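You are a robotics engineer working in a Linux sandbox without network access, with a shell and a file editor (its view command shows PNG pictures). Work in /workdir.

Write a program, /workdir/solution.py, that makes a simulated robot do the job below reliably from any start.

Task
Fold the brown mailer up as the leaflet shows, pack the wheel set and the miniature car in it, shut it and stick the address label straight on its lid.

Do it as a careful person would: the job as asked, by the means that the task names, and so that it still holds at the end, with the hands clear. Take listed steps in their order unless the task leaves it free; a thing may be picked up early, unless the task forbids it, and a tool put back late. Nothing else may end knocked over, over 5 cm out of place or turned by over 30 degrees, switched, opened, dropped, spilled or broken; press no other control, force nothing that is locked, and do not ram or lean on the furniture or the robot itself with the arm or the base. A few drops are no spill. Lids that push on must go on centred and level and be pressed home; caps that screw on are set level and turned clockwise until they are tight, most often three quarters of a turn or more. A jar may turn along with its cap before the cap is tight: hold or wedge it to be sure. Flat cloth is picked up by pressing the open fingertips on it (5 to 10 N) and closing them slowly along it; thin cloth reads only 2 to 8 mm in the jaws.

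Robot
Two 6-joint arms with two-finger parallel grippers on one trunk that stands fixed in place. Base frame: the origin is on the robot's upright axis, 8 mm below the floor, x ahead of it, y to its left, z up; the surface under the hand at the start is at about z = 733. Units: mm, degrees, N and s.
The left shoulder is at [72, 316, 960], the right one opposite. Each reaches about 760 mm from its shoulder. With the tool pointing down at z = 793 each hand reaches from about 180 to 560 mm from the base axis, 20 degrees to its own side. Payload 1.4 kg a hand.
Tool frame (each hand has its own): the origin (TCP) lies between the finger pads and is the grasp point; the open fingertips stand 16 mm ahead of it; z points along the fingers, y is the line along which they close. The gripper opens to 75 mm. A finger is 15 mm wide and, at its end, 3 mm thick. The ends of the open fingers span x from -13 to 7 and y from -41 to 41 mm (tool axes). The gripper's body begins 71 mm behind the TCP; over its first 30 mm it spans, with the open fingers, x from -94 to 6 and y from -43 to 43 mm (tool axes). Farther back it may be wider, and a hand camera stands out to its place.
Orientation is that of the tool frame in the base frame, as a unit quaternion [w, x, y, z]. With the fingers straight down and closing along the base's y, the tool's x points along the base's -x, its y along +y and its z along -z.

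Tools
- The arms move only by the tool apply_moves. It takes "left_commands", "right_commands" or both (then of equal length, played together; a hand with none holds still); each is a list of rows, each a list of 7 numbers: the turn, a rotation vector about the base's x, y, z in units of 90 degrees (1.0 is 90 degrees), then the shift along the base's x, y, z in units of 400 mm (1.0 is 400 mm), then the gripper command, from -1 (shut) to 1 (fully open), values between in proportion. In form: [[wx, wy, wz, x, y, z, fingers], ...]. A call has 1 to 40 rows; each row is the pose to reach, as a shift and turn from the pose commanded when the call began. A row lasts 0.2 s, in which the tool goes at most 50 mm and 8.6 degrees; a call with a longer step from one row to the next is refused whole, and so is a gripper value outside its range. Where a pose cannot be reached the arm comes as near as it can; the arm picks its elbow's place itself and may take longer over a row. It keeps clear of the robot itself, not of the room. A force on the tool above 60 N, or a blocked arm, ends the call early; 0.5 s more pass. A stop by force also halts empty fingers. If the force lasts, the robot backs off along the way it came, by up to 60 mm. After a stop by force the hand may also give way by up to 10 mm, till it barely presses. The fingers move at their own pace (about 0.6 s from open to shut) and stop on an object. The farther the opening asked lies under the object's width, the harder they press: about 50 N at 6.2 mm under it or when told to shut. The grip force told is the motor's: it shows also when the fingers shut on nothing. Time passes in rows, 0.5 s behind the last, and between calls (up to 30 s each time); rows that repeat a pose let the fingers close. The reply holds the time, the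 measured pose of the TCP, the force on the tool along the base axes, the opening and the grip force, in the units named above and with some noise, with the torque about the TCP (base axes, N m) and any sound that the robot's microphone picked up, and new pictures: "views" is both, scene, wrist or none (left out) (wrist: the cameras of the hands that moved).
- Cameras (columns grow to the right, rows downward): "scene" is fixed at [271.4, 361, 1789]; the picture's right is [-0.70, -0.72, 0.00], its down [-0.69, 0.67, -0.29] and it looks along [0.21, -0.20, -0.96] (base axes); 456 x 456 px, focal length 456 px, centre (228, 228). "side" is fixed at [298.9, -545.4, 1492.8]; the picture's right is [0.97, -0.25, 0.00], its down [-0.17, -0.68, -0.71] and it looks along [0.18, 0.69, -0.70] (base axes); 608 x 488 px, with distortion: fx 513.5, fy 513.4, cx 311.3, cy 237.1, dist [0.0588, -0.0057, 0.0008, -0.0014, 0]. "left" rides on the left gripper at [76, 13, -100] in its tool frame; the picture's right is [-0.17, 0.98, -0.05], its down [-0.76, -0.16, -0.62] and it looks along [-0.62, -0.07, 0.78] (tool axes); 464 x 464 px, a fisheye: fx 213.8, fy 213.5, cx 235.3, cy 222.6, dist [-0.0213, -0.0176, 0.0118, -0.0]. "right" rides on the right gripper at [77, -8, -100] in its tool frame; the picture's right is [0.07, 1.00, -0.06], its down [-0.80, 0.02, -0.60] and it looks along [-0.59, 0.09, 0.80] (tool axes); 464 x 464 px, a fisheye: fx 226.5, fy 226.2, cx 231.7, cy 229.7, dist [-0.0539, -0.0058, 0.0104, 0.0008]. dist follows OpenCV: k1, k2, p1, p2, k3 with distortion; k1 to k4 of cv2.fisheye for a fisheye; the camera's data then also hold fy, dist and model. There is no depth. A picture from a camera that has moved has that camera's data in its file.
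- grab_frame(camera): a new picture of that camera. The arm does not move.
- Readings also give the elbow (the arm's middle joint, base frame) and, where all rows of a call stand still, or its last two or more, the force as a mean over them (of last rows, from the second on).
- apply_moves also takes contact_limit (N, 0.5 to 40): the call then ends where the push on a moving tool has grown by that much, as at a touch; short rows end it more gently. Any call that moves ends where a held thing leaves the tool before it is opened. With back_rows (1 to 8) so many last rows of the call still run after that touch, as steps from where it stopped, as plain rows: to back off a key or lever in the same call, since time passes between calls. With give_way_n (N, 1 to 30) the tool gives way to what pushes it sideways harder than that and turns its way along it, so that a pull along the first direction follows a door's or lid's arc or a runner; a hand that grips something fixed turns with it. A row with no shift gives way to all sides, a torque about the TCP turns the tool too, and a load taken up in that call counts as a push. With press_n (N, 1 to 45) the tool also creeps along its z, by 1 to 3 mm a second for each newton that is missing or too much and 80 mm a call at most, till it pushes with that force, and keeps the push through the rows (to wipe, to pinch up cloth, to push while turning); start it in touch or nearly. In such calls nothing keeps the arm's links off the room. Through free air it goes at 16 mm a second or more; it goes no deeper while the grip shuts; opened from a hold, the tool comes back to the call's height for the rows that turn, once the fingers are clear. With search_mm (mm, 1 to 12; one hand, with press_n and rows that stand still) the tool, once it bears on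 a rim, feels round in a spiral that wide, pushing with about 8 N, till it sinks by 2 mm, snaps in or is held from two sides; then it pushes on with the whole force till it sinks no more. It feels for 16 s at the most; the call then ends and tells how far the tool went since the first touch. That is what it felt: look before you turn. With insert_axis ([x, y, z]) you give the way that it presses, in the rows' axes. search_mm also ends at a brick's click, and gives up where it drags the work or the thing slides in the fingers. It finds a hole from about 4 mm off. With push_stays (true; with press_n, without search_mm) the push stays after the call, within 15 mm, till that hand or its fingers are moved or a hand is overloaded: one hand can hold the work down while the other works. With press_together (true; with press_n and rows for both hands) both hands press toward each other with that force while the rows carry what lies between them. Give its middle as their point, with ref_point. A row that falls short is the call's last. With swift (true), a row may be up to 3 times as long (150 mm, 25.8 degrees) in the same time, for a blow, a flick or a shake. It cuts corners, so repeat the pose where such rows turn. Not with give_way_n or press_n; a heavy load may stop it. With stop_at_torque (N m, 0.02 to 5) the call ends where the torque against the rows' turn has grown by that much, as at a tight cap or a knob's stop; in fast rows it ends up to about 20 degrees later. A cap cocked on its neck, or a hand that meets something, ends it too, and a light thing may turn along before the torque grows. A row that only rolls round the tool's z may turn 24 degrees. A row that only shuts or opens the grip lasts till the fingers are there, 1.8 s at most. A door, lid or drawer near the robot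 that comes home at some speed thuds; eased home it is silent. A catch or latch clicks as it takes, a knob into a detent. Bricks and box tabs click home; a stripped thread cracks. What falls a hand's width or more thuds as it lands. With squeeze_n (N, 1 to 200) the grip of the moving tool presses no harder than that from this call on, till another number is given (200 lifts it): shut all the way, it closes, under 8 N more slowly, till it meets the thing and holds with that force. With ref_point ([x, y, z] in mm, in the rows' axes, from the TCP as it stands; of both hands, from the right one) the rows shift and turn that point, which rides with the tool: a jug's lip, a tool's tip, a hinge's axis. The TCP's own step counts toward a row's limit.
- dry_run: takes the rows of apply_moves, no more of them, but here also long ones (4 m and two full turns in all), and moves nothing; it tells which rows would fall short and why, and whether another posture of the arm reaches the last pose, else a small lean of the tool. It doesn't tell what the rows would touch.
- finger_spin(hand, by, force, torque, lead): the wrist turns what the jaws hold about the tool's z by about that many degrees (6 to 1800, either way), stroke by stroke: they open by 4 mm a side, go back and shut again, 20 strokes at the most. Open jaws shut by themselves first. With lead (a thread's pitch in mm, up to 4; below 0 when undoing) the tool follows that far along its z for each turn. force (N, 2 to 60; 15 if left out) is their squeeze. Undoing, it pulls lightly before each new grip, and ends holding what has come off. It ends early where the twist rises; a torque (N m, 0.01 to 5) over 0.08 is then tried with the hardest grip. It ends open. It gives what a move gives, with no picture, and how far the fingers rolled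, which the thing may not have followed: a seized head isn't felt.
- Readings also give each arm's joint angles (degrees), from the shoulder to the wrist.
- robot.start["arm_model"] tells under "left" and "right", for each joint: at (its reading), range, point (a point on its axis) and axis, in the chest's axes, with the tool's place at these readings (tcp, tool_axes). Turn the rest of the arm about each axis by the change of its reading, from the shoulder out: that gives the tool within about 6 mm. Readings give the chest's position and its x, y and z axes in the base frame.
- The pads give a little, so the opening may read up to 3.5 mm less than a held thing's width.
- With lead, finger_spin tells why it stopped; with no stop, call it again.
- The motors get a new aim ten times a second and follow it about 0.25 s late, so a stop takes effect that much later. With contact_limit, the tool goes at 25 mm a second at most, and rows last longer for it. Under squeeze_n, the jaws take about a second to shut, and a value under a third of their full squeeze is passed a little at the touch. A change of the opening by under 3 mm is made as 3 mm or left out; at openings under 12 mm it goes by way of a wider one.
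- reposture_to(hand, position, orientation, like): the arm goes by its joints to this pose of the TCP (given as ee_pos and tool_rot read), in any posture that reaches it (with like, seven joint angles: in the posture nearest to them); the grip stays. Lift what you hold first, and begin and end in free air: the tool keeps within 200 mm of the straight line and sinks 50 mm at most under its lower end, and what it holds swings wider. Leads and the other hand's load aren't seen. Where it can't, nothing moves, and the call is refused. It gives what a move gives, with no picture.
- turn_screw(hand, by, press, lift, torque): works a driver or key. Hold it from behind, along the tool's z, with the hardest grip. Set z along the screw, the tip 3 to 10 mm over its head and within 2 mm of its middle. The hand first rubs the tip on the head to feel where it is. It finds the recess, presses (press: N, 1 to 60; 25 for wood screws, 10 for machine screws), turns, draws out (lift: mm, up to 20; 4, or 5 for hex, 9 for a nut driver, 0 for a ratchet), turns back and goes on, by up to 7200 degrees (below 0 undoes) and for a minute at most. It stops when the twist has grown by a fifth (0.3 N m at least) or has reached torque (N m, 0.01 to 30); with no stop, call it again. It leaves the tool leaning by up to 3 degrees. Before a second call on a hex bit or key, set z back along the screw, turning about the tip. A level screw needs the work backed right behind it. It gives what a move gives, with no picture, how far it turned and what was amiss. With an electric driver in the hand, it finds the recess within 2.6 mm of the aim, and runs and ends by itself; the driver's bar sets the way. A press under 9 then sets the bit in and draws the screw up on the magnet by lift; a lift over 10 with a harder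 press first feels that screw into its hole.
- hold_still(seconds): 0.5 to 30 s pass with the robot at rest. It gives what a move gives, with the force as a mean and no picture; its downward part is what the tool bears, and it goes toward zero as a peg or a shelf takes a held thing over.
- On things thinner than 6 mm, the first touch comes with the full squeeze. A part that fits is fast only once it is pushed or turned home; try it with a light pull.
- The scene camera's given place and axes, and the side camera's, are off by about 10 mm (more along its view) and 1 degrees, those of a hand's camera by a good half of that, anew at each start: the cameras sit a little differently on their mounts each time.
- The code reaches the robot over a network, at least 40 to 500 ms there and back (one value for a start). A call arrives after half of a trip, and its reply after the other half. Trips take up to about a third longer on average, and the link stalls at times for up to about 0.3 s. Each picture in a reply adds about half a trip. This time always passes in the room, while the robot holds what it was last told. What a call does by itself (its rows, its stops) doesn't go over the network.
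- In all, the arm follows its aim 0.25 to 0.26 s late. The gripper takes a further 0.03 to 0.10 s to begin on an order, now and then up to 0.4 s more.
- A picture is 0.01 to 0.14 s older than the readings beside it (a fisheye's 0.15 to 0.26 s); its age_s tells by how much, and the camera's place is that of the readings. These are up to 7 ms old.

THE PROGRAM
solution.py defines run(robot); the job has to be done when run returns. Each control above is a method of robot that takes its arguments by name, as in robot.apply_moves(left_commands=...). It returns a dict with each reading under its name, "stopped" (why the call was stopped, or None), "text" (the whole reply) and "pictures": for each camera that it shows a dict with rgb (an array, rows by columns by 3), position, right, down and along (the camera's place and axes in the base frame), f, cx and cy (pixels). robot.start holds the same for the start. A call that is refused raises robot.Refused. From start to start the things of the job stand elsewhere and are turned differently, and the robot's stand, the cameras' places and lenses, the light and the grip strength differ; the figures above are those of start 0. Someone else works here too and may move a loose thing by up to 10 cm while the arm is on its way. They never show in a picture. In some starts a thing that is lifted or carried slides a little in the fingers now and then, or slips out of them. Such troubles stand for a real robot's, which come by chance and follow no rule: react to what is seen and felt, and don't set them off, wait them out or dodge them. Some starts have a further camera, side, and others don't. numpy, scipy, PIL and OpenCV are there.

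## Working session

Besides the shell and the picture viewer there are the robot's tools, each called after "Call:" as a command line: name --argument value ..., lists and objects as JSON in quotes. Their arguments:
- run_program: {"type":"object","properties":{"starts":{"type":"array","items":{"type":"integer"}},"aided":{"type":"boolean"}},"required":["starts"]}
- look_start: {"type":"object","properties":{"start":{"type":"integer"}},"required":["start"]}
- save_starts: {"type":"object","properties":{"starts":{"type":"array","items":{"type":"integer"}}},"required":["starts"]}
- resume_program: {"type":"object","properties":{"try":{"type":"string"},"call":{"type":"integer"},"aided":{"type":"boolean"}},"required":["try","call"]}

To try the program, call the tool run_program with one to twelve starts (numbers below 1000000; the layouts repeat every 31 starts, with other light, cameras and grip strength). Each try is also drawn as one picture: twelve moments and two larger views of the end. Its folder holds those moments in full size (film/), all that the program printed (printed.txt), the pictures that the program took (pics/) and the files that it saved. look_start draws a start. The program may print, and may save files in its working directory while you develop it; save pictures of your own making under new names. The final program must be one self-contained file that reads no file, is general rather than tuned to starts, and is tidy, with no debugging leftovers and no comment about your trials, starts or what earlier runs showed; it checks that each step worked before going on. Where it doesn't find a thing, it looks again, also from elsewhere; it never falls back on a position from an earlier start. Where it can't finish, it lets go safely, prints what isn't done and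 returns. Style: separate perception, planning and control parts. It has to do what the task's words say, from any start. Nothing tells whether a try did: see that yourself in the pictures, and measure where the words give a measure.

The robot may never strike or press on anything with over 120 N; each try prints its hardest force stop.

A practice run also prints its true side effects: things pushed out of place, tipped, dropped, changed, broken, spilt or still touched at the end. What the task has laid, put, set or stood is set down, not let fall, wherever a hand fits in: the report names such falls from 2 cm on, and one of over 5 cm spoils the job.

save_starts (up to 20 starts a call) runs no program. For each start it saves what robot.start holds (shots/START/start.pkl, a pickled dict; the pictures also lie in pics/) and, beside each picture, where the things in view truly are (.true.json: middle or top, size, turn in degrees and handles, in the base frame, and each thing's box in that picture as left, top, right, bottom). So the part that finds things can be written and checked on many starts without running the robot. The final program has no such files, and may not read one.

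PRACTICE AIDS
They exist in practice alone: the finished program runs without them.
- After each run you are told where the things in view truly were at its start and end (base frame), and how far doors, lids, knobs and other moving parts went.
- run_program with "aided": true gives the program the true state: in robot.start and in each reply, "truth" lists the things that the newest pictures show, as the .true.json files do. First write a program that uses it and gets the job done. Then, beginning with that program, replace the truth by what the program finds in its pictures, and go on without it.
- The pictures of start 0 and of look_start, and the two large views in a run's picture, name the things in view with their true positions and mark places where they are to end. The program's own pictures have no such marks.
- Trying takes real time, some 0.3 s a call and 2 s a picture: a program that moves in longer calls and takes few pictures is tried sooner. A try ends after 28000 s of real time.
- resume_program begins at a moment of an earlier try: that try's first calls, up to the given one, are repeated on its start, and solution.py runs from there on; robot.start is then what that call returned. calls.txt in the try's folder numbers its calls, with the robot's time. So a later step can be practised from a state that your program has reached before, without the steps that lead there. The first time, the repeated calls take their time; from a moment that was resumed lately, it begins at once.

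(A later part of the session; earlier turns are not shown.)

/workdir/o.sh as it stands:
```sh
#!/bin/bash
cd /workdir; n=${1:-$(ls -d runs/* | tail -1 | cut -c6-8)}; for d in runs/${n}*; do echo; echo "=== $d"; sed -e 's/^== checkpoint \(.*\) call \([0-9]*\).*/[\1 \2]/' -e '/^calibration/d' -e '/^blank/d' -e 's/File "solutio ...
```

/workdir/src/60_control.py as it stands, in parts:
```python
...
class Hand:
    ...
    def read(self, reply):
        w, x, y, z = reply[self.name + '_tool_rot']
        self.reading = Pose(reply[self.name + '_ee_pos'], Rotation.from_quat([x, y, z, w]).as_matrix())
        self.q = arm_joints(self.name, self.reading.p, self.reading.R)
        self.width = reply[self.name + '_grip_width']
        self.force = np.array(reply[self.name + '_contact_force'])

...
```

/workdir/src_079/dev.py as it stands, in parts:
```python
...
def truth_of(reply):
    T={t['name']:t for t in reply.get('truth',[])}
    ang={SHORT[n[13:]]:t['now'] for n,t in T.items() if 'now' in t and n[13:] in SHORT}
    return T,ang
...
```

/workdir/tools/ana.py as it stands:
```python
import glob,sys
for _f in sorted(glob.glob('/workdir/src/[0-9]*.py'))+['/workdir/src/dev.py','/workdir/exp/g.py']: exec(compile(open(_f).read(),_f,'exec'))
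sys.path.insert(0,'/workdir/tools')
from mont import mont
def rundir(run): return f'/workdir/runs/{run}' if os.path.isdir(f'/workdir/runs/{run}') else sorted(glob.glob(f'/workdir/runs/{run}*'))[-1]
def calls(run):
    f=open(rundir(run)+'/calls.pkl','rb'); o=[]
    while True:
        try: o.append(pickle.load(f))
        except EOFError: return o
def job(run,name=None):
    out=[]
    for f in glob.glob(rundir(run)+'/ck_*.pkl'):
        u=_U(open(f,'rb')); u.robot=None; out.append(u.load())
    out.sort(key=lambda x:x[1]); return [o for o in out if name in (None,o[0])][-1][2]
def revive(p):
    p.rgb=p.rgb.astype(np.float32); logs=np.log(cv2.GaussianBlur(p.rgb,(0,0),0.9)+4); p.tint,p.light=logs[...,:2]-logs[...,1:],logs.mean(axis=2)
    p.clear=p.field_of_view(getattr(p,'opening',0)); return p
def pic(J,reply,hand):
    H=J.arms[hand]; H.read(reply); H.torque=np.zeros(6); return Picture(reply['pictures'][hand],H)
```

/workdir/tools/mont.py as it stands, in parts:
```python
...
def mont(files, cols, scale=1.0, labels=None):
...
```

Call:
run_program --starts '[63,65,67,68,71,72]' --aided true

```text
start 63: the program ran to its end; ended at 107 s after 33 calls; force stops 0; side effects: none; picture: runs/086_start63/film.png
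truly, at the start (base frame, mm): brown mailer middle [363.0, 183.0, 727.0], turned 138.0 degrees; wheel set middle [241.0, 414.0, 734.0], turned 87.0 degrees; brown mailer inside top [360.0, 180.0, 729.0], turned 138.0 degrees; miniature car middle [379.0, 397.0, 735.0], turned -36.0 degrees; address label middle [514.0, -137.0, 801.0], turned -84.0 degrees; brown mailer lid middle [249.0, 59.0, 727.0], turned to -0.0 degrees (shut 90.0, open 0.0); brown mailer right front ear middle [339.0, 318.0, 727.0], turned to -0.0 degrees (shut 90.0, open 0.0); brown mailer tuck flap middle [195.0, 0.0, 727.0], turned to -0.0 degrees (shut 90.0, open 0.0); brown mailer left lid wing middle [323.0, -9.0, 727.0], turned to 0.0 degrees (shut 90.0, open 0.0); brown mailer right wall top middle [248.0, 288.0, 727.0], turned to 0.0 degrees (shut 90.0, open 0.0); brown mailer right inner wall middle [223.0, 311.0, 727.0], turned to 0.0 degrees (shut 90.0, open 0.0); brown mailer right outer wall middle [274.0, 264.0, 727.0], turned to -0.0 degrees (shut 90.0, open 0.0); brown mailer back wall middle [305.0, 121.0, 727.0], turned to -0.0 degrees (shut 90.0, open 0.0); brown mailer left back ear middle [386.0, 48.0, 727.0], turned to 0.0 degrees (shut 90.0, open 0.0); brown mailer right lid wing middle [175.0, 127.0, 727.0], turned to 0.0 degrees (shut 90.0, open 0.0); brown mailer front wall middle [420.0, 246.0, 727.0], turned to 0.0 degrees (shut 90.0, open 0.0)
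truly, at the end (base frame, mm): brown mailer middle [363.0, 183.0, 727.0], turned 138.0 degrees; wheel set middle [158.0, 469.0, 734.0], turned 83.0 degrees; brown mailer inside top [360.0, 180.0, 729.0], turned 138.0 degrees; miniature car middle [379.0, 397.0, 735.0], turned -36.0 degrees; address label middle [514.0, -137.0, 801.0], turned -84.0 degrees; brown mailer left back ear middle [386.0, 48.0, 727.0], turned to 0.0 degrees (shut 90.0, open 0.0); brown mailer left lid wing middle [323.0, -9.0, 727.0], turned to 0.0 degrees (shut 90.0, open 0.0); brown mailer back wall middle [305.0, 121.0, 727.0], turned to -0.0 degrees (shut 90.0, open 0.0); brown mailer lid middle [249.0, 59.0, 727.0], turned to -0.0 degrees (shut 90.0, open 0.0); brown mailer left outer wall middle [451.0, 102.0, 727.0], turned to -0.0 degrees (shut 90.0, open 0.0); brown mailer left wall top middle [477.0, 79.0, 727.0], turned to 0.0 degrees (shut 90.0, open 0.0); brown mailer left inner wall middle [502.0, 56.0, 727.0], turned to 0.0 degrees (shut 90.0, open 0.0); brown mailer tuck flap middle [195.0, 0.0, 727.0], turned to -0.0 degrees (shut 90.0, open 0.0); brown mailer left front ear middle [499.0, 172.0, 727.0], turned to -0.0 degrees (shut 90.0, open 0.0); brown mailer right lid wing middle [175.0, 127.0, 727.0], turned to 0.0 degrees (shut 90.0, open 0.0); brown mailer right back ear middle [226.0, 195.0, 727.0], turned to 0.0 degrees (shut 90.0, open 0.0)
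truly, parts that move: brown mailer lid turns from 90 (shut) to 0 (open) degrees: -0 at the start, -0 to -0 on the way, -0 at the end; brown mailer right front ear turns from 90 (shut) to 0 (open) degrees: -0 at the start, -0 to -0 on the way, -0 at the end; brown mailer tuck flap turns from 90 (shut) to 0 (open) degrees: -0 at the start, -0 to -0 on the way, -0 at the end; brown mailer left lid wing turns from 90 (shut) to 0 (open) degrees: 0 at the start, 0 to 0 on the way, 0 at the end; brown mailer right wall top turns from 90 (shut) to 0 (open) degrees: 0 at the start, 0 to 0 on the way, 0 at the end; brown mailer right inner wall turns from 90 (shut) to 0 (open) degrees: 0 at the start, 0 to 0 on the way, 0 at the end; brown mailer right outer wall turns from 90 (shut) to 0 (open) degrees: -0 at the start, -0 to -0 on the way, -0 at the end; brown mailer back wall turns from 90 (shut) to 0 (open) degrees: -0 at the start, -0 to -0 on the way, -0 at the end

start 65: the program ran to its end; ended at 1221 s after 435 calls; force stops 0; side effects: none; picture: runs/086_start65/film.png
truly, at the start (base frame, mm): brown mailer middle [505.0, -25.0, 730.0], turned 13.0 degrees; wheel set middle [537.0, 382.0, 737.0], turned -73.0 degrees; brown mailer inside top [504.0, -21.0, 732.0], turned 13.0 degrees; miniature car middle [674.0, 226.0, 738.0], turned -24.0 degrees; address label middle [567.0, -339.0, 804.0], turned -70.0 degrees; brown mailer left lid wing middle [368.0, 116.0, 730.0], turned to 0.0 degrees (shut 90.0, open 0.0); brown mailer lid middle [466.0, 139.0, 730.0], turned to -0.0 degrees (shut 90.0, open 0.0); brown mailer tuck flap middle [448.0, 216.0, 730.0], turned to -0.0 degrees (shut 90.0, open 0.0); brown mailer left back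 ear middle [380.0, 31.0, 730.0], turned to 0.0 degrees (shut 90.0, open 0.0); brown mailer left inner wall middle [321.0, -69.0, 730.0], turned to -0.0 degrees (shut 90.0, open 0.0); brown mailer left wall top middle [354.0, -61.0, 730.0], turned to -0.0 degrees (shut 90.0, open 0.0); brown mailer back wall middle [485.0, 58.0, 730.0], turned to -0.0 degrees (shut 90.0, open 0.0); brown mailer left front ear middle [418.0, -132.0, 730.0], turned to -0.0 degrees (shut 90.0, open 0.0); brown mailer left outer wall middle [388.0, -53.0, 730.0], turned to -0.0 degrees (shut 90.0, open 0.0); brown mailer right lid wing middle [563.0, 162.0, 730.0], turned to 0.0 degrees (shut 90.0, open 0.0); brown mailer right back ear middle [591.0, 81.0, 730.0], turned to 0.0 degrees (shut 90.0, open 0.0)
truly, at the end (base frame, mm): brown mailer middle [404.0, 120.0, 730.0], turned -90.0 degrees; wheel set middle [399.0, 99.0, 740.0], turned 0.0 degrees; brown mailer inside top [408.0, 120.0, 732.0], turned -90.0 degrees; miniature car middle [409.0, 157.0, 741.0], turned -2.0 degrees; address label middle [405.0, 121.0, 793.0], turned -90.0 degrees; crate cover middle [63.0, 792.0, 807.0], its own corners [[-166.0, 468.0, 809.0], [331.0, 516.0, 808.0], [292.0, 1114.0, 808.0], [-206.0, 1066.0, 808.0]], 100% lying open; brown mailer left wall top middle [403.0, 206.0, 793.0], turned to 87.9 degrees (shut 90.0, open 0.0); brown mailer left front ear middle [373.0, 205.0, 761.0], turned to 89.5 degrees (shut 90.0, open 0.0); lemon jelly jar middle [486.0, -707.0, 761.0], turned -54.0 degrees; brown mailer left outer wall middle [403.0, 209.0, 762.0], turned to 89.6 degrees (shut 90.0, open 0.0); brown mailer left inner wall middle [403.0, 202.0, 762.0], turned to 91.5 degrees (shut 90.0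, open 0.0); brown mailer left lid wing middle [404.0, 196.0, 768.0], turned to 94.2 degrees (shut 90.0, open 0.0); brown mailer left back ear middle [432.0, 206.0, 760.0], turned to 89.5 degrees (shut 90.0, open 0.0)
truly, parts that move: brown mailer left lid wing turns from 90 (shut) to 0 (open) degrees: 0 at the start, -5 to 161.8 on the way, 94.2 at the end; brown mailer lid turns from 90 (shut) to 0 (open) degrees: -0 at the start, -20.1 to 91.4 on the way, 91.4 at the end; brown mailer tuck flap turns from 90 (shut) to 0 (open) degrees: -0 at the start, -54.7 to 127.8 on the way, 88.2 at the end; brown mailer left back ear turns from 90 (shut) to 0 (open) degrees: 0 at the start, -52.8 to 169 on the way, 89.5 at the end; brown mailer left inner wall turns from 90 (shut) to 0 (open) degrees: -0 at the start, -0.3 to 110.3 on the way, 91.5 at the end; brown mailer left wall top turns from 90 (shut) to 0 (open) degrees: -0 at the start, -0 to 94.1 on the way, 87.9 at the end; brown mailer back wall turns from 90 (shut) to 0 (open) degrees: -0 at the start, -0.3 to 153.4 on the way, 91.2 at the end; brown mailer left front ear turns from 90 (shut) to 0 (open) degrees: -0 at the start, -33.1 to 171.9 on the way, 89.5 at the end

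start 67: the program ran to its end; ended at 790 s after 303 calls; force stops 0; side effects: none; picture: runs/086_start67/film.png
truly, at the start (base frame, mm): brown mailer middle [388.0, 44.0, 722.0], turned -102.0 degrees; wheel set middle [570.0, 194.0, 730.0], turned -36.0 degrees; brown mailer inside top [392.0, 44.0, 723.0], turned -102.0 degrees; miniature car middle [314.0, 295.0, 730.0], turned -91.0 degrees; address label middle [550.0, -240.0, 796.0], turned -88.0 degrees; brown mailer left front ear middle [329.0, 168.0, 722.0], turned to -0.0 degrees (shut 90.0, open 0.0); brown mailer right front ear middle [284.0, -45.0, 722.0], turned to -0.0 degrees (shut 90.0, open 0.0); brown mailer front wall middle [305.0, 62.0, 722.0], turned to 0.0 degrees (shut 90.0, open 0.0); brown mailer left outer wall middle [413.0, 162.0, 722.0], turned to -0.0 degrees (shut 90.0, open 0.0); brown mailer right wall top middle [356.0, -107.0, 722.0], turned to 0.0 degrees (shut 90.0, open 0.0); brown mailer right outer wall middle [363.0, -73.0, 722.0], turned to -0.0 degrees (shut 90.0, open 0.0); brown mailer right inner wall middle [349.0, -141.0, 722.0], turned to 0.0 degrees (shut 90.0, open 0.0); brown mailer left wall top middle [420.0, 196.0, 722.0], turned to 0.0 degrees (shut 90.0, open 0.0); brown mailer left inner wall middle [427.0, 229.0, 722.0], turned to 0.0 degrees (shut 90.0, open 0.0); brown mailer right back ear middle [447.0, -79.0, 722.0], turned to 0.0 degrees (shut 90.0, open 0.0); brown mailer left back ear middle [492.0, 133.0, 722.0], turned to 0.0 degrees (shut 90.0, open 0.0)
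truly, at the end (base frame, mm): brown mailer middle [472.0, -35.0, 722.0], turned -106.0 degrees; wheel set middle [293.0, -145.0, 730.0], turned -64.0 degrees; brown mailer inside top [476.0, -36.0, 723.0], turned -106.0 degrees; miniature car middle [563.0, 358.0, 730.0], turned 7.0 degrees; address label middle [550.0, -240.0, 796.0], turned -88.0 degrees; brown mailer left wall top middle [507.0, 89.0, 775.0], turned to 22.2 degrees (shut 90.0, open 0.0); brown mailer left inner wall middle [500.0, 64.0, 795.0], turned to 73.5 degrees (shut 90.0, open 0.0); brown mailer left lid wing middle [561.0, 44.0, 836.0], turned to 0.1 degrees (shut 90.0, open 0.0); brown mailer left outer wall middle [501.0, 69.0, 747.0], turned to 51.7 degrees (shut 90.0, open 0.0); brown mailer left front ear middle [464.0, 56.0, 754.0], turned to 89.2 degrees (shut 90.0, open 0.0); brown mailer left back ear middle [527.0, 39.0, 754.0], turned to 88.9 degrees (shut 90.0, open 0.0); brown mailer lid middle [534.0, -52.0, 836.0], turned to -0.7 degrees (shut 90.0, open 0.0); brown mailer front wall middle [418.0, -20.0, 753.0], turned to 85.5 degrees (shut 90.0, open 0.0); brown mailer tuck flap middle [550.0, -57.0, 914.0], turned to -17.2 degrees (shut 90.0, open 0.0); lemon jelly jar middle [348.0, -677.0, 752.0], turned -58.0 degrees; brown mailer back wall middle [526.0, -50.0, 753.0], turned to 84.9 degrees (shut 90.0, open 0.0)
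truly, parts that move: brown mailer left front ear turns from 90 (shut) to 0 (open) degrees: -0 at the start, -27.9 to 172 on the way, 89.2 at the end; brown mailer right front ear turns from 90 (shut) to 0 (open) degrees: -0 at the start, -27.9 to 0.1 on the way, -12.4 at the end; brown mailer front wall turns from 90 (shut) to 0 (open) degrees: 0 at the start, 0 to 147.1 on the way, 85.5 at the end; brown mailer left outer wall turns from 90 (shut) to 0 (open) degrees: -0 at the start, -0.1 to 91.1 on the way, 51.7 at the end; brown mailer right wall top turns from 90 (shut) to 0 (open) degrees: 0 at the start, 0 to 0.1 on the way, -0 at the end; brown mailer right outer wall turns from 90 (shut) to 0 (open) degrees: -0 at the start, -0 to 0.8 on the way, 0.1 at the end; brown mailer right inner wall turns from 90 (shut) to 0 (open) degrees: 0 at the start, 0 to 0.1 on the way, -0 at the end; brown mailer left wall top turns from 90 (shut) to 0 (open) degrees: 0 at the start, -3.3 to 86.4 on the way, 22.2 at the end

start 68: the program ran to its end; ended at 1179 s after 447 calls; force stops 0; side effects: none; picture: runs/086_start68/film.png
truly, at the start (base frame, mm): brown mailer middle [502.0, -43.0, 728.0], turned 12.0 degrees; wheel set middle [430.0, 364.0, 735.0], turned -134.0 degrees; brown mailer inside top [502.0, -39.0, 729.0], turned 12.0 degrees; miniature car middle [316.0, 298.0, 736.0], turned -117.0 degrees; address label middle [560.0, -313.0, 801.0], turned -107.0 degrees; brown mailer left lid wing middle [370.0, 102.0, 728.0], turned to 0.0 degrees (shut 90.0, open 0.0); brown mailer tuck flap middle [452.0, 200.0, 728.0], turned to -0.0 degrees (shut 90.0, open 0.0); brown mailer left back ear middle [379.0, 17.0, 728.0],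 turned to 0.0 degrees (shut 90.0, open 0.0); brown mailer lid middle [468.0, 122.0, 728.0], turned to -0.0 degrees (shut 90.0, open 0.0); brown mailer back wall middle [485.0, 40.0, 728.0], turned to -0.0 degrees (shut 90.0, open 0.0); brown mailer left wall top middle [351.0, -74.0, 728.0], turned to 0.0 degrees (shut 90.0, open 0.0); brown mailer left inner wall middle [317.0, -81.0, 728.0], turned to 0.0 degrees (shut 90.0, open 0.0); brown mailer left outer wall middle [385.0, -67.0, 728.0], turned to -0.0 degrees (shut 90.0, open 0.0); brown mailer right lid wing middle [566.0, 143.0, 728.0], turned to 0.0 degrees (shut 90.0, open 0.0); lemon jelly jar middle [430.0, -716.0, 758.0], turned -55.0 degrees; brown mailer right back ear middle [592.0, 61.0, 728.0], turned to 0.0 degrees (shut 90.0, open 0.0)
truly, at the end (base frame, mm): brown mailer middle [403.0, 93.0, 728.0], turned -89.0 degrees; wheel set middle [397.0, 72.0, 738.0], turned -179.0 degrees; brown mailer inside top [407.0, 93.0, 729.0], turned -89.0 degrees; miniature car middle [391.0, 131.0, 739.0], turned -180.0 degrees; address label middle [404.0, 95.0, 794.0], turned -89.0 degrees; lemon jelly jar middle [430.0, -716.0, 758.0], turned -55.0 degrees; crate cover middle [26.0, 789.0, 805.0], its own corners [[-207.0, 468.0, 807.0], [291.0, 509.0, 805.0], [259.0, 1108.0, 805.0], [-239.0, 1067.0, 805.0]], 100% lying open; brown mailer left wall top middle [402.0, 179.0, 791.0], turned to 79.8 degrees (shut 90.0, open 0.0); brown mailer left front ear middle [372.0, 178.0, 758.0], turned to 89.6 degrees (shut 90.0, open 0.0); grape jelly jar middle [520.0, -710.0, 758.0], turned -106.0 degrees; cherry jelly jar middle [436.0, -801.0, 758.0], turned -89.0 degrees; brown mailer left outer wall middle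 [402.0, 182.0, 759.0], turned to 89.7 degrees (shut 90.0, open 0.0); brown mailer left inner wall middle [402.0, 175.0, 761.0], turned to 99.5 degrees (shut 90.0, open 0.0); brown mailer left lid wing middle [402.0, 169.0, 769.0], turned to 93.7 degrees (shut 90.0, open 0.0); peach jelly jar middle [591.0, -597.0, 758.0], turned -19.0 degrees; brown mailer left back ear middle [431.0, 179.0, 757.0], turned to 89.6 degrees (shut 90.0, open 0.0)
truly, parts that move: brown mailer left lid wing turns from 90 (shut) to 0 (open) degrees: 0 at the start, -5.8 to 160.9 on the way, 93.7 at the end; brown mailer tuck flap turns from 90 (shut) to 0 (open) degrees: -0 at the start, -55.5 to 119.1 on the way, 92.2 at the end; brown mailer left back ear turns from 90 (shut) to 0 (open) degrees: 0 at the start, -61.1 to 171.3 on the way, 89.6 at the end; brown mailer lid turns from 90 (shut) to 0 (open) degrees: -0 at the start, -21.2 to 91.5 on the way, 87.4 at the end; brown mailer back wall turns from 90 (shut) to 0 (open) degrees: -0 at the start, -0 to 155.8 on the way, 91 at the end; brown mailer left wall top turns from 90 (shut) to 0 (open) degrees: 0 at the start, 0 to 82.5 on the way, 79.8 at the end; brown mailer left inner wall turns from 90 (shut) to 0 (open) degrees: 0 at the start, -0.4 to 133.5 on the way, 99.5 at the end; brown mailer left outer wall turns from 90 (shut) to 0 (open) degrees: -0 at the start, -0.1 to 90.7 on the way, 89.7 at the end

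start 71: the program ran to its end; ended at 1149 s after 472 calls; force stops 0; side effects: none; picture: runs/086_start71/film.png
truly, at the start (base frame, mm): brown mailer middle [429.0, 6.0, 728.0], turned -118.0 degrees; wheel set middle [565.0, 249.0, 736.0], turned 174.0 degrees; brown mailer inside top [432.0, 5.0, 730.0], turned -118.0 degrees; miniature car middle [377.0, 276.0, 737.0], turned 66.0 degrees; address label middle [524.0, -388.0, 802.0], turned -67.0 degrees; brown mailer right wall top middle [356.0, -130.0, 728.0], turned to 0.0 degrees (shut 90.0, open 0.0); brown mailer right inner wall middle [340.0, -161.0, 728.0], turned to 0.0 degrees (shut 90.0, open 0.0); brown mailer right outer wall middle [373.0, -99.0, 728.0], turned to -0.0 degrees (shut 90.0, open 0.0); brown mailer right back ear middle [452.0, -129.0, 728.0], turned to 0.0 degrees (shut 90.0, open 0.0); brown mailer right front ear middle [304.0, -50.0, 728.0], turned to -0.0 degrees (shut 90.0, open 0.0); brown mailer right lid wing middle [531.0, -161.0, 728.0], turned to 0.0 degrees (shut 90.0, open 0.0); brown mailer back wall middle [504.0, -34.0, 728.0], turned to -0.0 degrees (shut 90.0, open 0.0); brown mailer front wall middle [354.0, 46.0, 728.0], turned to 0.0 degrees (shut 90.0, open 0.0); brown mailer lid middle [578.0, -73.0, 728.0], turned to -0.0 degrees (shut 90.0, open 0.0); brown mailer left front ear middle [406.0, 142.0, 728.0], turned to -0.0 degrees (shut 90.0, open 0.0); label feeder middle [564.0, -371.0, 764.0], turned -67.0 degrees
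truly, at the end (base frame, mm): brown mailer middle [432.0, 157.0, 728.0], turned -81.0 degrees; wheel set middle [435.0, 137.0, 739.0], turned -173.0 degrees; brown mailer inside top [436.0, 158.0, 730.0], turned -81.0 degrees; miniature car middle [419.0, 194.0, 740.0], turned -172.0 degrees; address label middle [434.0, 156.0, 791.0], turned -82.0 degrees; lemon jelly jar middle [247.0, -729.0, 759.0], turned -69.0 degrees; grape jelly jar middle [335.0, -744.0, 759.0], turned -120.0 degrees; peach jelly jar middle [434.0, -700.0, 759.0], turned -86.0 degrees; brown mailer left wall top middle [419.0, 242.0, 792.0], turned to 87.7 degrees (shut 90.0, open 0.0); crate cover middle [203.0, 829.0, 806.0], its own corners [[-98.0, 570.0, 807.0], [396.0, 495.0, 806.0], [504.0, 1085.0, 806.0], [10.0, 1160.0, 806.0]], 100% lying open; brown mailer left front ear middle [389.0, 237.0, 759.0], turned to 89.6 degrees (shut 90.0, open 0.0); cherry jelly jar middle [233.0, -813.0, 759.0], turned -103.0 degrees; brown mailer left outer wall middle [419.0, 245.0, 760.0], turned to 89.6 degrees (shut 90.0, open 0.0); brown mailer left inner wall middle [420.0, 238.0, 761.0], turned to 91.7 degrees (shut 90.0, open 0.0); brown mailer left lid wing middle [422.0, 232.0, 766.0], turned to 94.7 degrees (shut 90.0, open 0.0); brown mailer left back ear middle [448.0, 246.0, 758.0], turned to 89.5 degrees (shut 90.0, open 0.0)
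truly, parts that move: brown mailer right wall top turns from 90 (shut) to 0 (open) degrees: 0 at the start, 0 to 82.4 on the way, 81 at the end; brown mailer right inner wall turns from 90 (shut) to 0 (open) degrees: 0 at the start, -0.1 to 135.4 on the way, 98.3 at the end; brown mailer right outer wall turns from 90 (shut) to 0 (open) degrees: -0 at the start, -0.1 to 90.6 on the way, 89.7 at the end; brown mailer right back ear turns from 90 (shut) to 0 (open) degrees: 0 at the start, -53.7 to 171.5 on the way, 90 at the end; brown mailer right front ear turns from 90 (shut) to 0 (open) degrees: -0 at the start, -27.9 to 170.3 on the way, 90 at the end; brown mailer right lid wing turns from 90 (shut) to 0 (open) degrees: 0 at the start, -1.5 to 163.8 on the way, 95.3 at the end; brown mailer back wall turns from 90 (shut) to 0 (open) degrees: -0 at the start, -0 to 153.6 on the way, 91.2 at the end; brown mailer front wall turns from 90 (shut) to 0 (open) degrees: 0 at the start, 0 to 147.1 on the way, 89.2 at the end

start 72: the program ran to its end; ended at 1176 s after 446 calls; force stops 0; side effects: swap label is still touched; picture: runs/086_start72/film.png
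truly, at the start (base frame, mm): brown mailer middle [396.0, -80.0, 716.0], turned -57.0 degrees; wheel set middle [470.0, 171.0, 724.0], turned 60.0 degrees; brown mailer inside top [400.0, -78.0, 718.0], turned -57.0 degrees; miniature car middle [594.0, 277.0, 725.0], turned -48.0 degrees; address label middle [545.0, -347.0, 790.0], turned -119.0 degrees; brown mailer front wall middle [325.0, -126.0, 716.0], turned to 0.0 degrees (shut 90.0, open 0.0); brown mailer right front ear middle [385.0, -217.0, 716.0], turned to -0.0 degrees (shut 90.0, open 0.0); brown mailer left front ear middle [267.0, -34.0, 716.0], turned to -0.0 degrees (shut 90.0, open 0.0); brown mailer right outer wall middle [461.0, -181.0, 716.0], turned to -0.0 degrees (shut 90.0, open 0.0); brown mailer left outer wall middle [331.0, 21.0, 716.0], turned to -0.0 degrees (shut 90.0, open 0.0); brown mailer right wall top middle [480.0, -211.0, 716.0], turned to 0.0 degrees (shut 90.0, open 0.0); brown mailer left wall top middle [313.0, 50.0, 716.0], turned to -0.0 degrees (shut 90.0, open 0.0); brown mailer back wall middle [468.0, -34.0, 716.0], turned to -0.0 degrees (shut 90.0, open 0.0); brown mailer right inner wall middle [499.0, -239.0, 716.0], turned to 0.0 degrees (shut 90.0, open 0.0); brown mailer left inner wall middle [294.0, 79.0, 716.0], turned to 0.0 degrees (shut 90.0, open 0.0); brown mailer right back ear middle [525.0, -126.0, 716.0], turned to 0.0 degrees (shut 90.0, open 0.0)
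truly, at the end (base frame, mm): brown mailer middle [423.0, 92.0, 716.0], turned -91.0 degrees; wheel set middle [419.0, 74.0, 727.0], turned 179.0 degrees; brown mailer inside top [427.0, 92.0, 718.0], turned -91.0 degrees; miniature car middle [420.0, 127.0, 728.0], turned -1.0 degrees; address label middle [494.0, -450.0, 933.0], turned 160.0 degrees; label feeder middle [583.0, -368.0, 752.0], turned -119.0 degrees; peach jelly jar middle [431.0, -715.0, 747.0], turned -140.0 degrees; crate cover middle [149.0, 809.0, 794.0], its own corners [[-136.0, 534.0, 795.0], [361.0, 488.0, 794.0], [434.0, 1083.0, 794.0], [-63.0, 1129.0, 794.0]], 100% lying open; grape jelly jar middle [374.0, -753.0, 747.0], turned -116.0 degrees; jelly jar lid middle [462.0, -782.0, 721.0], turned -96.0 degrees; lemon jelly jar middle [285.0, -743.0, 747.0], turned -65.0 degrees; brown mailer left wall top middle [424.0, 178.0, 780.0], turned to 88.9 degrees (shut 90.0, open 0.0); brown mailer left front ear middle [394.0, 178.0, 747.0], turned to 89.5 degrees (shut 90.0, open 0.0); brown mailer left outer wall middle [424.0, 181.0, 748.0], turned to 89.6 degrees (shut 90.0, open 0.0); brown mailer left inner wall middle [424.0, 174.0, 749.0], turned to 90.5 degrees (shut 90.0, open 0.0); brown mailer left lid wing middle [426.0, 168.0, 754.0], turned to 92.6 degrees (shut 90.0, open 0.0)
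truly, parts that move: brown mailer front wall turns from 90 (shut) to 0 (open) degrees: 0 at the start, 0 to 147.1 on the way, 89.2 at the end; brown mailer right front ear turns from 90 (shut) to 0 (open) degrees: -0 at the start, -27.9 to 172 on the way, 90 at the end; brown mailer left front ear turns from 90 (shut) to 0 (open) degrees: -0 at the start, -27.9 to 172 on the way, 89.5 at the end; brown mailer right outer wall turns from 90 (shut) to 0 (open) degrees: -0 at the start, -0.1 to 90.6 on the way, 89.6 at the end; brown mailer left outer wall turns from 90 (shut) to 0 (open) degrees: -0 at the start, -0.1 to 90.9 on the way, 89.6 at the end; brown mailer right wall top turns from 90 (shut) to 0 (open) degrees: 0 at the start, -0.3 to 98.1 on the way, 89.4 at the end; brown mailer left wall top turns from 90 (shut) to 0 (open) degrees: -0 at the start, -0 to 91.4 on the way, 88.9 at the end; brown mailer back wall turns from 90 (shut) to 0 (open) degrees: -0 at the start, -0 to 149.9 on the way, 91.1 at the end
```

```bash
cd /workdir; ./o.sh | head -150
```

```text
=== runs/086_start63
table [167. 626.1 731.7] 0 456.0 feeder [563. -123.9] -84 stations 390,120,10:21 390,0,-90:1 380,-80,-90:12 410,0,-90:3 400,120,-90:3
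[survey 20]
locate_good | locate_good | tries | <run_path>.Failure: the wheel set was not found

=== runs/086_start65
table [272.6 424. 733.7] 5 480.0 feeder [600.7 -323.8] -69 stations 410,40,10:1 440,0,-90:0 440,0,-90:2 440,0,-90:0 400,120,-90:3
[survey 20][slide_blank 74][prise_edges 100][back_wall 128][front_wall 141][left_ears 188]
#201 heard: click, click
[left_wall 207][right_ears 240]
#250 heard: click, click
[right_wall 254][pack 286]
 #299 l[-35 85 149] e[2 -5 10] F[1 4 -3] w2 lW=-5 lid=-20 flap=113 B=85
[crease_lid 339]
 #356 l[-15 23 134] e[-1 -1 0] F[-1 -1 -3] w48 lid=8 flap=119
 #357 l[-15 -24 73] e[-1 13 11] F[2 1 -5] w46 lid=57 flap=128
 #358 l[-15 -41 74] e[-1 13 2] F[-1 0 -2] w75 lid=71 flap=104
 #359 l[-15 -42 60] e[-2 12 1] F[0 -3 -3] w75 lid=87 flap=93
[shut 366]
label [1.9 -8.2 0. -0. -0. 0.7] 0.8653846153846154
[stick_label 384]
label [-0.7 2.6 0. 0. 0. -0.7] 1.0
[smooth_label 428]
=== runs/086_start67
table [191. 466.3 722. ] 2 480.0 feeder [585.9 -237.5] -87 stations 420,40,0:2 420,0,-90:0 390,100,-80:2 420,-80,-100:2 410,100,-90:3
[survey 20]
 #39 fit 0.50 [4 3 1]
 #60 fit 0.49 [3 1 1]
[slide_blank 85][prise_edges 111][back_wall 139]
#146 right hand out of reach (row 17: meet the other arm; short by 5.0 mm and 1.0 degrees)
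 #157 fit 0.59 [-1 -1 0]
[front_wall 157]
 #167 l[-90 -100 102] e[0 0 -1] F[-2 -1 0] w40 F=85 B=79 moved[1 -43 -86] t0
[left_ears 204]
 #237 fit 0.70 [1 -1 0] lT=48(43) lI=66(73)
Backing off: the left hand did not get to its place
#241 stopped in row 4 (left hand): the held thing left the tool
 #254 fit 0.70 [1 0 0] lT=25(20) lI=69(73)
 #286 fit 0.70 [2 0 0] lfe=96(88)
 #287 fit 0.70 [2 -2 0] lfe=97(88)
Backing off: the left hand did not get to its place
#290 stopped in row 4 (left hand): the held thing left the tool
 #303 fit 0.75 [3 0 0] lT=31(22) lI=65(74)
roll_left_wall | lock_end_wall | tries | <run_path>.Failure: the left end wall does not lock

=== runs/086_start68
table [245.9 424.8 728.1] 4 480.0 feeder [606.8 -324.1] -108 stations 420,40,10:1 430,20,-90:0 430,20,-90:1 430,20,-90:2 410,100,-90:3
[survey 20]
 #32 minia [572. 328.] 180 [75. 28.] err [6.2 -0.3] -2
[slide_blank 82]
 #92 l[0 247 10] e[-1 -3 2] F[-1 0 -8] w70 flap=10 moved[0 -6 0] t0
[prise_edges 108][back_wall 136][front_wall 149][left_ears 196]
#210 heard: click, click
[left_wall 214][right_ears 247]
#257 heard: click, click
[right_wall 268]
 #288 minia [572. 328.] 2 [74. 27.] err [6.1 0.5] -0
[pack 300]
 #313 l[-35 85 149] e[3 -4 10] F[1 4 -2] w2 lW=-6 flap=114 lid=-21 B=85 moved[1 6 -2] t0
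[crease_lid 353]
 #370 l[-15 23 134] e[0 0 1] F[0 -2 -4] w48 flap=119 lid=11
 #371 l[-15 -24 73] e[1 9 8] F[1 2 -6] w46 lid=65
[shut 380]
label [1.5 -3. 0. 0. 0. 0.8] 0.8653846153846154
[stick_label 396]
label [-0.7 3. 0. 0. 0. -0.4] 1.0
[smooth_label 440]
=== runs/086_start71
table [329.6 427.7 729.3] -10 492.0 feeder [558.3 -369.4] -66 stations 420,40,10:1 410,0,-90:0 410,0,-90:1 410,0,-90:1 430,160,-80:6
[survey 20]
 #57 fit 0.50 [2 -1 0]
[slide_blank 99][prise_edges 125][back_wall 153][front_wall 166][left_ears 213]
#236 heard: click, click
[left_wall 242][right_ears 275]
#286 heard: click, click
[right_wall 290][pack 322][crease_lid 375]
 #392 l[-15 23 134] e[-1 0 0] F[0 -1 -2] w48 lid=9 flap=118
 #393 l[-15 -24 73] e[0 12 10] F[2 1 -6] w47 lid=57 flap=125
 #394 l[-15 -41 74] e[0 12 1] F[0 -1 -2] w75 lid=72 flap=103
 #395 l[-15 -42 60] e[0 12 1] F[0 -2 -4] w75 lid=85 flap=94
[shut 402]
label [1.8 -5.1 0. -0. 0. 1.1] 0.8269230769230769
label [-1.8 -0.1 0. 0. 0. 0. ] 0.8269230769230769
[stick_label 421]
label [1.5 1.1 0. 0. 0. 0. ] 1.0
[smooth_label 465]
=== runs/086_start72
table [298.5 406. 720.3] -7 472.0 feeder [571.3 -374.5] -120 stations 420,40,10:1 440,0,-90:0 440,0,-90:1 440,0,-90:0 410,100,-90:3
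[survey 20][slide_blank 88][prise_edges 114][back_wall 142]
#149 right hand out of reach (row 17: meet the other arm; short by 6.0 mm and 1.0 degrees)
 #158 fit 0.65 [-1 -2 -1] lfe=-17(-12)
[front_wall 158]
 #189 l[-50 40 16] e[3 9 11] F[2 2 -1] w0 B=72 lbe=165
 #199 fit 0.69 [0 0 0] lfe=95(101)
[left_ears 205]
#231 heard: click, click
[left_wall 239][right_ears 272]
 #282 r[85 30 30] e[-6 0 -2] F[0 -1 1] w16 rT=76 rI=94 moved[0 0 0] t3
 #283 r[85 30 32] e[-6 1 -3] F[0 -2 2] w15 rI=97 moved[0 0 0] t3
 #284 r[85 30 34] e[-6 0 -5] F[0 -2 3] w14 rI=100 moved[0 0 0] t3
#298 heard: click, click
[right_wall 307][pack 339][crease_lid 392]
 #401 l[-90 -100 102] e[0 0 0] F[0 -1 0] w40 moved[-89 -18 -1] t0
 #409 l[-15 23 134] e[-3 1 -1] F[-1 -4 -3] w46 lid=8 flap=122
 #410 l[-15 -24 73] e[-1 14 10] F[1 1 -5] w46 lid=57 flap=129
 #411 l[-15 -41 74] e[0 15 3] F[0 0 -3] w75 lid=68 flap=105
 #412 l[-15 -42 60] e[-1 13 2] F[-1 -3 -4] w75 lid=84 flap=96
 #413 l[-15 -42 60] e[-4 12 -4] F[0 1 -16] w75 lid=91 flap=88
[shut 419]
peel_label | locate_label | tries | <run_path>.Failure: there is no label on the feeder
```

```bash
cd /workdir && cat > tools/pp.py <<'EOF'
exec(open('/workdir/tools/ana.py').read())
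C=calls(sys.argv[1]); off=int(os.environ.get('OFF',0)); ims=[]
for a in sys.argv[2:]:
    n=int(a.rstrip('lr'))
    for h,p in C[n-off][2]['pictures'].items():
        if a[-1] not in 'lr' or a[-1]==h[0]: ims.append(cv2.resize(np.ascontiguousarray(p['rgb'][...,::-1]),None,fx=float(os.environ.get('S',1)),fy=float(os.environ.get('S',1))))
cv2.imwrite('/tmp/m.png',mont(ims,int(os.environ.get('C',2))))
EOF
python3 - <<'EOF'
exec(open('/workdir/tools/ana.py').read())
C=calls('086_start72')
for n in range(420,len(C)):
    name,kw,r=C[n]; t=truth_of(r)[0].get('address label')
    print(n,name[:5],[k[0] for k in kw if 'commands' in k],list(r.get('pictures',{})),t and (t['centre'],t['yaw'],t['tilt']),r['text'][-200:] if name=='dry_run' else '')
EOF
```

```text
420 apply ['l'] [] ([545.0, -347.0, 790.0], -119.0, 0) 
421 apply ['r'] ['right'] ([545.0, -347.0, 790.0], -119.0, 0) 
422 apply ['r'] ['right'] ([545.0, -347.0, 790.0], -119.0, 0) 
423 apply ['r'] [] ([545.0, -347.0, 790.0], -119.0, 0) 
424 apply ['r'] [] ([545.0, -347.0, 790.0], -119.0, 0) 
425 apply ['r'] [] ([545.0, -347.0, 790.0], -119.0, 0) 
426 apply ['r'] [] ([545.0, -347.0, 798.0], -119.0, 2) 
427 apply ['r'] [] ([533.0, -346.0, 827.0], -119.0, 37) 
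428 apply ['r'] [] ([536.0, -344.0, 869.0], -119.0, 37) 
429 apply ['l'] ['left'] ([536.0, -344.0, 869.0], -119.0, 37) 
430 apply ['r'] [] ([425.0, 90.0, 827.0], -90.0, 38) 
431 dry_r ['l'] [] ([425.0, 90.0, 827.0], -90.0, 38)  the arm would meet the other arm; short by 180.0 mm and 25.0 degrees; no clear posture reaches the last pose from here; it does with the tool turned by [-15.0, 0.0, -2.0] degrees about the base axes)
432 dry_r ['l'] [] ([425.0, 90.0, 827.0], -90.0, 38) : the arm would meet the other arm; short by 199.0 mm and 45.0 degrees; no clear posture reaches the last pose from here; it does with the tool turned by [1.0, -15.0, 2.0] degrees about the base axes)
433 dry_r ['l'] [] ([425.0, 90.0, 827.0], -90.0, 38) left hand would fall short: row 1 (row 1: the arm would meet the other arm; short by 144.0 mm and 50.0 degrees; another posture of the arm reaches the last pose)
434 dry_r ['l'] [] ([425.0, 90.0, 827.0], -90.0, 38) left hand would fall short: row 1 (row 1: the arm would meet the other arm; short by 175.0 mm and 24.0 degrees; another posture of the arm reaches the last pose)
435 dry_r ['l'] [] ([425.0, 90.0, 827.0], -90.0, 38) : the arm would meet the other arm; short by 194.0 mm and 45.0 degrees; no clear posture reaches the last pose from here; it does with the tool turned by [1.0, -15.0, 2.0] degrees about the base axes)
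436 dry_r ['l'] [] ([425.0, 90.0, 827.0], -90.0, 38) left hand would fall short: row 1 (row 1: the arm would meet the other arm; short by 137.0 mm and 48.0 degrees; another posture of the arm reaches the last pose)
437 dry_r ['l'] [] ([425.0, 90.0, 827.0], -90.0, 38) left hand would fall short: row 1 (row 1: the arm would meet the other arm; short by 175.0 mm and 21.0 degrees; another posture of the arm reaches the last pose)
438 dry_r ['l'] [] ([425.0, 90.0, 827.0], -90.0, 38) left hand would fall short: row 1 (row 1: the arm would meet the other arm; short by 195.0 mm and 44.0 degrees; another posture of the arm reaches the last pose)
439 dry_r ['l'] [] ([425.0, 90.0, 827.0], -90.0, 38) left hand would fall short: row 1 (row 1: the arm would meet the other arm; short by 137.0 mm and 46.0 degrees; another posture of the arm reaches the last pose)
440 apply ['l'] [] ([425.0, 90.0, 827.0], -90.0, 38) 
441 apply ['r'] ['right'] ([522.0, -364.0, 975.0], 172.0, 91) 
442 apply ['r'] ['right'] ([541.0, -458.0, 877.0], 161.0, 91) 
443 apply ['r'] ['right'] ([494.0, -402.0, 973.0], 165.0, 91) 
444 apply ['r'] ['right'] ([512.0, -456.0, 899.0], 160.0, 90) 
445 apply ['r'] ['right'] ([487.0, -406.0, 971.0], 165.0, 91) 
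446 apply ['r'] ['right'] ([494.0, -450.0, 933.0], 160.0, 91) 
```

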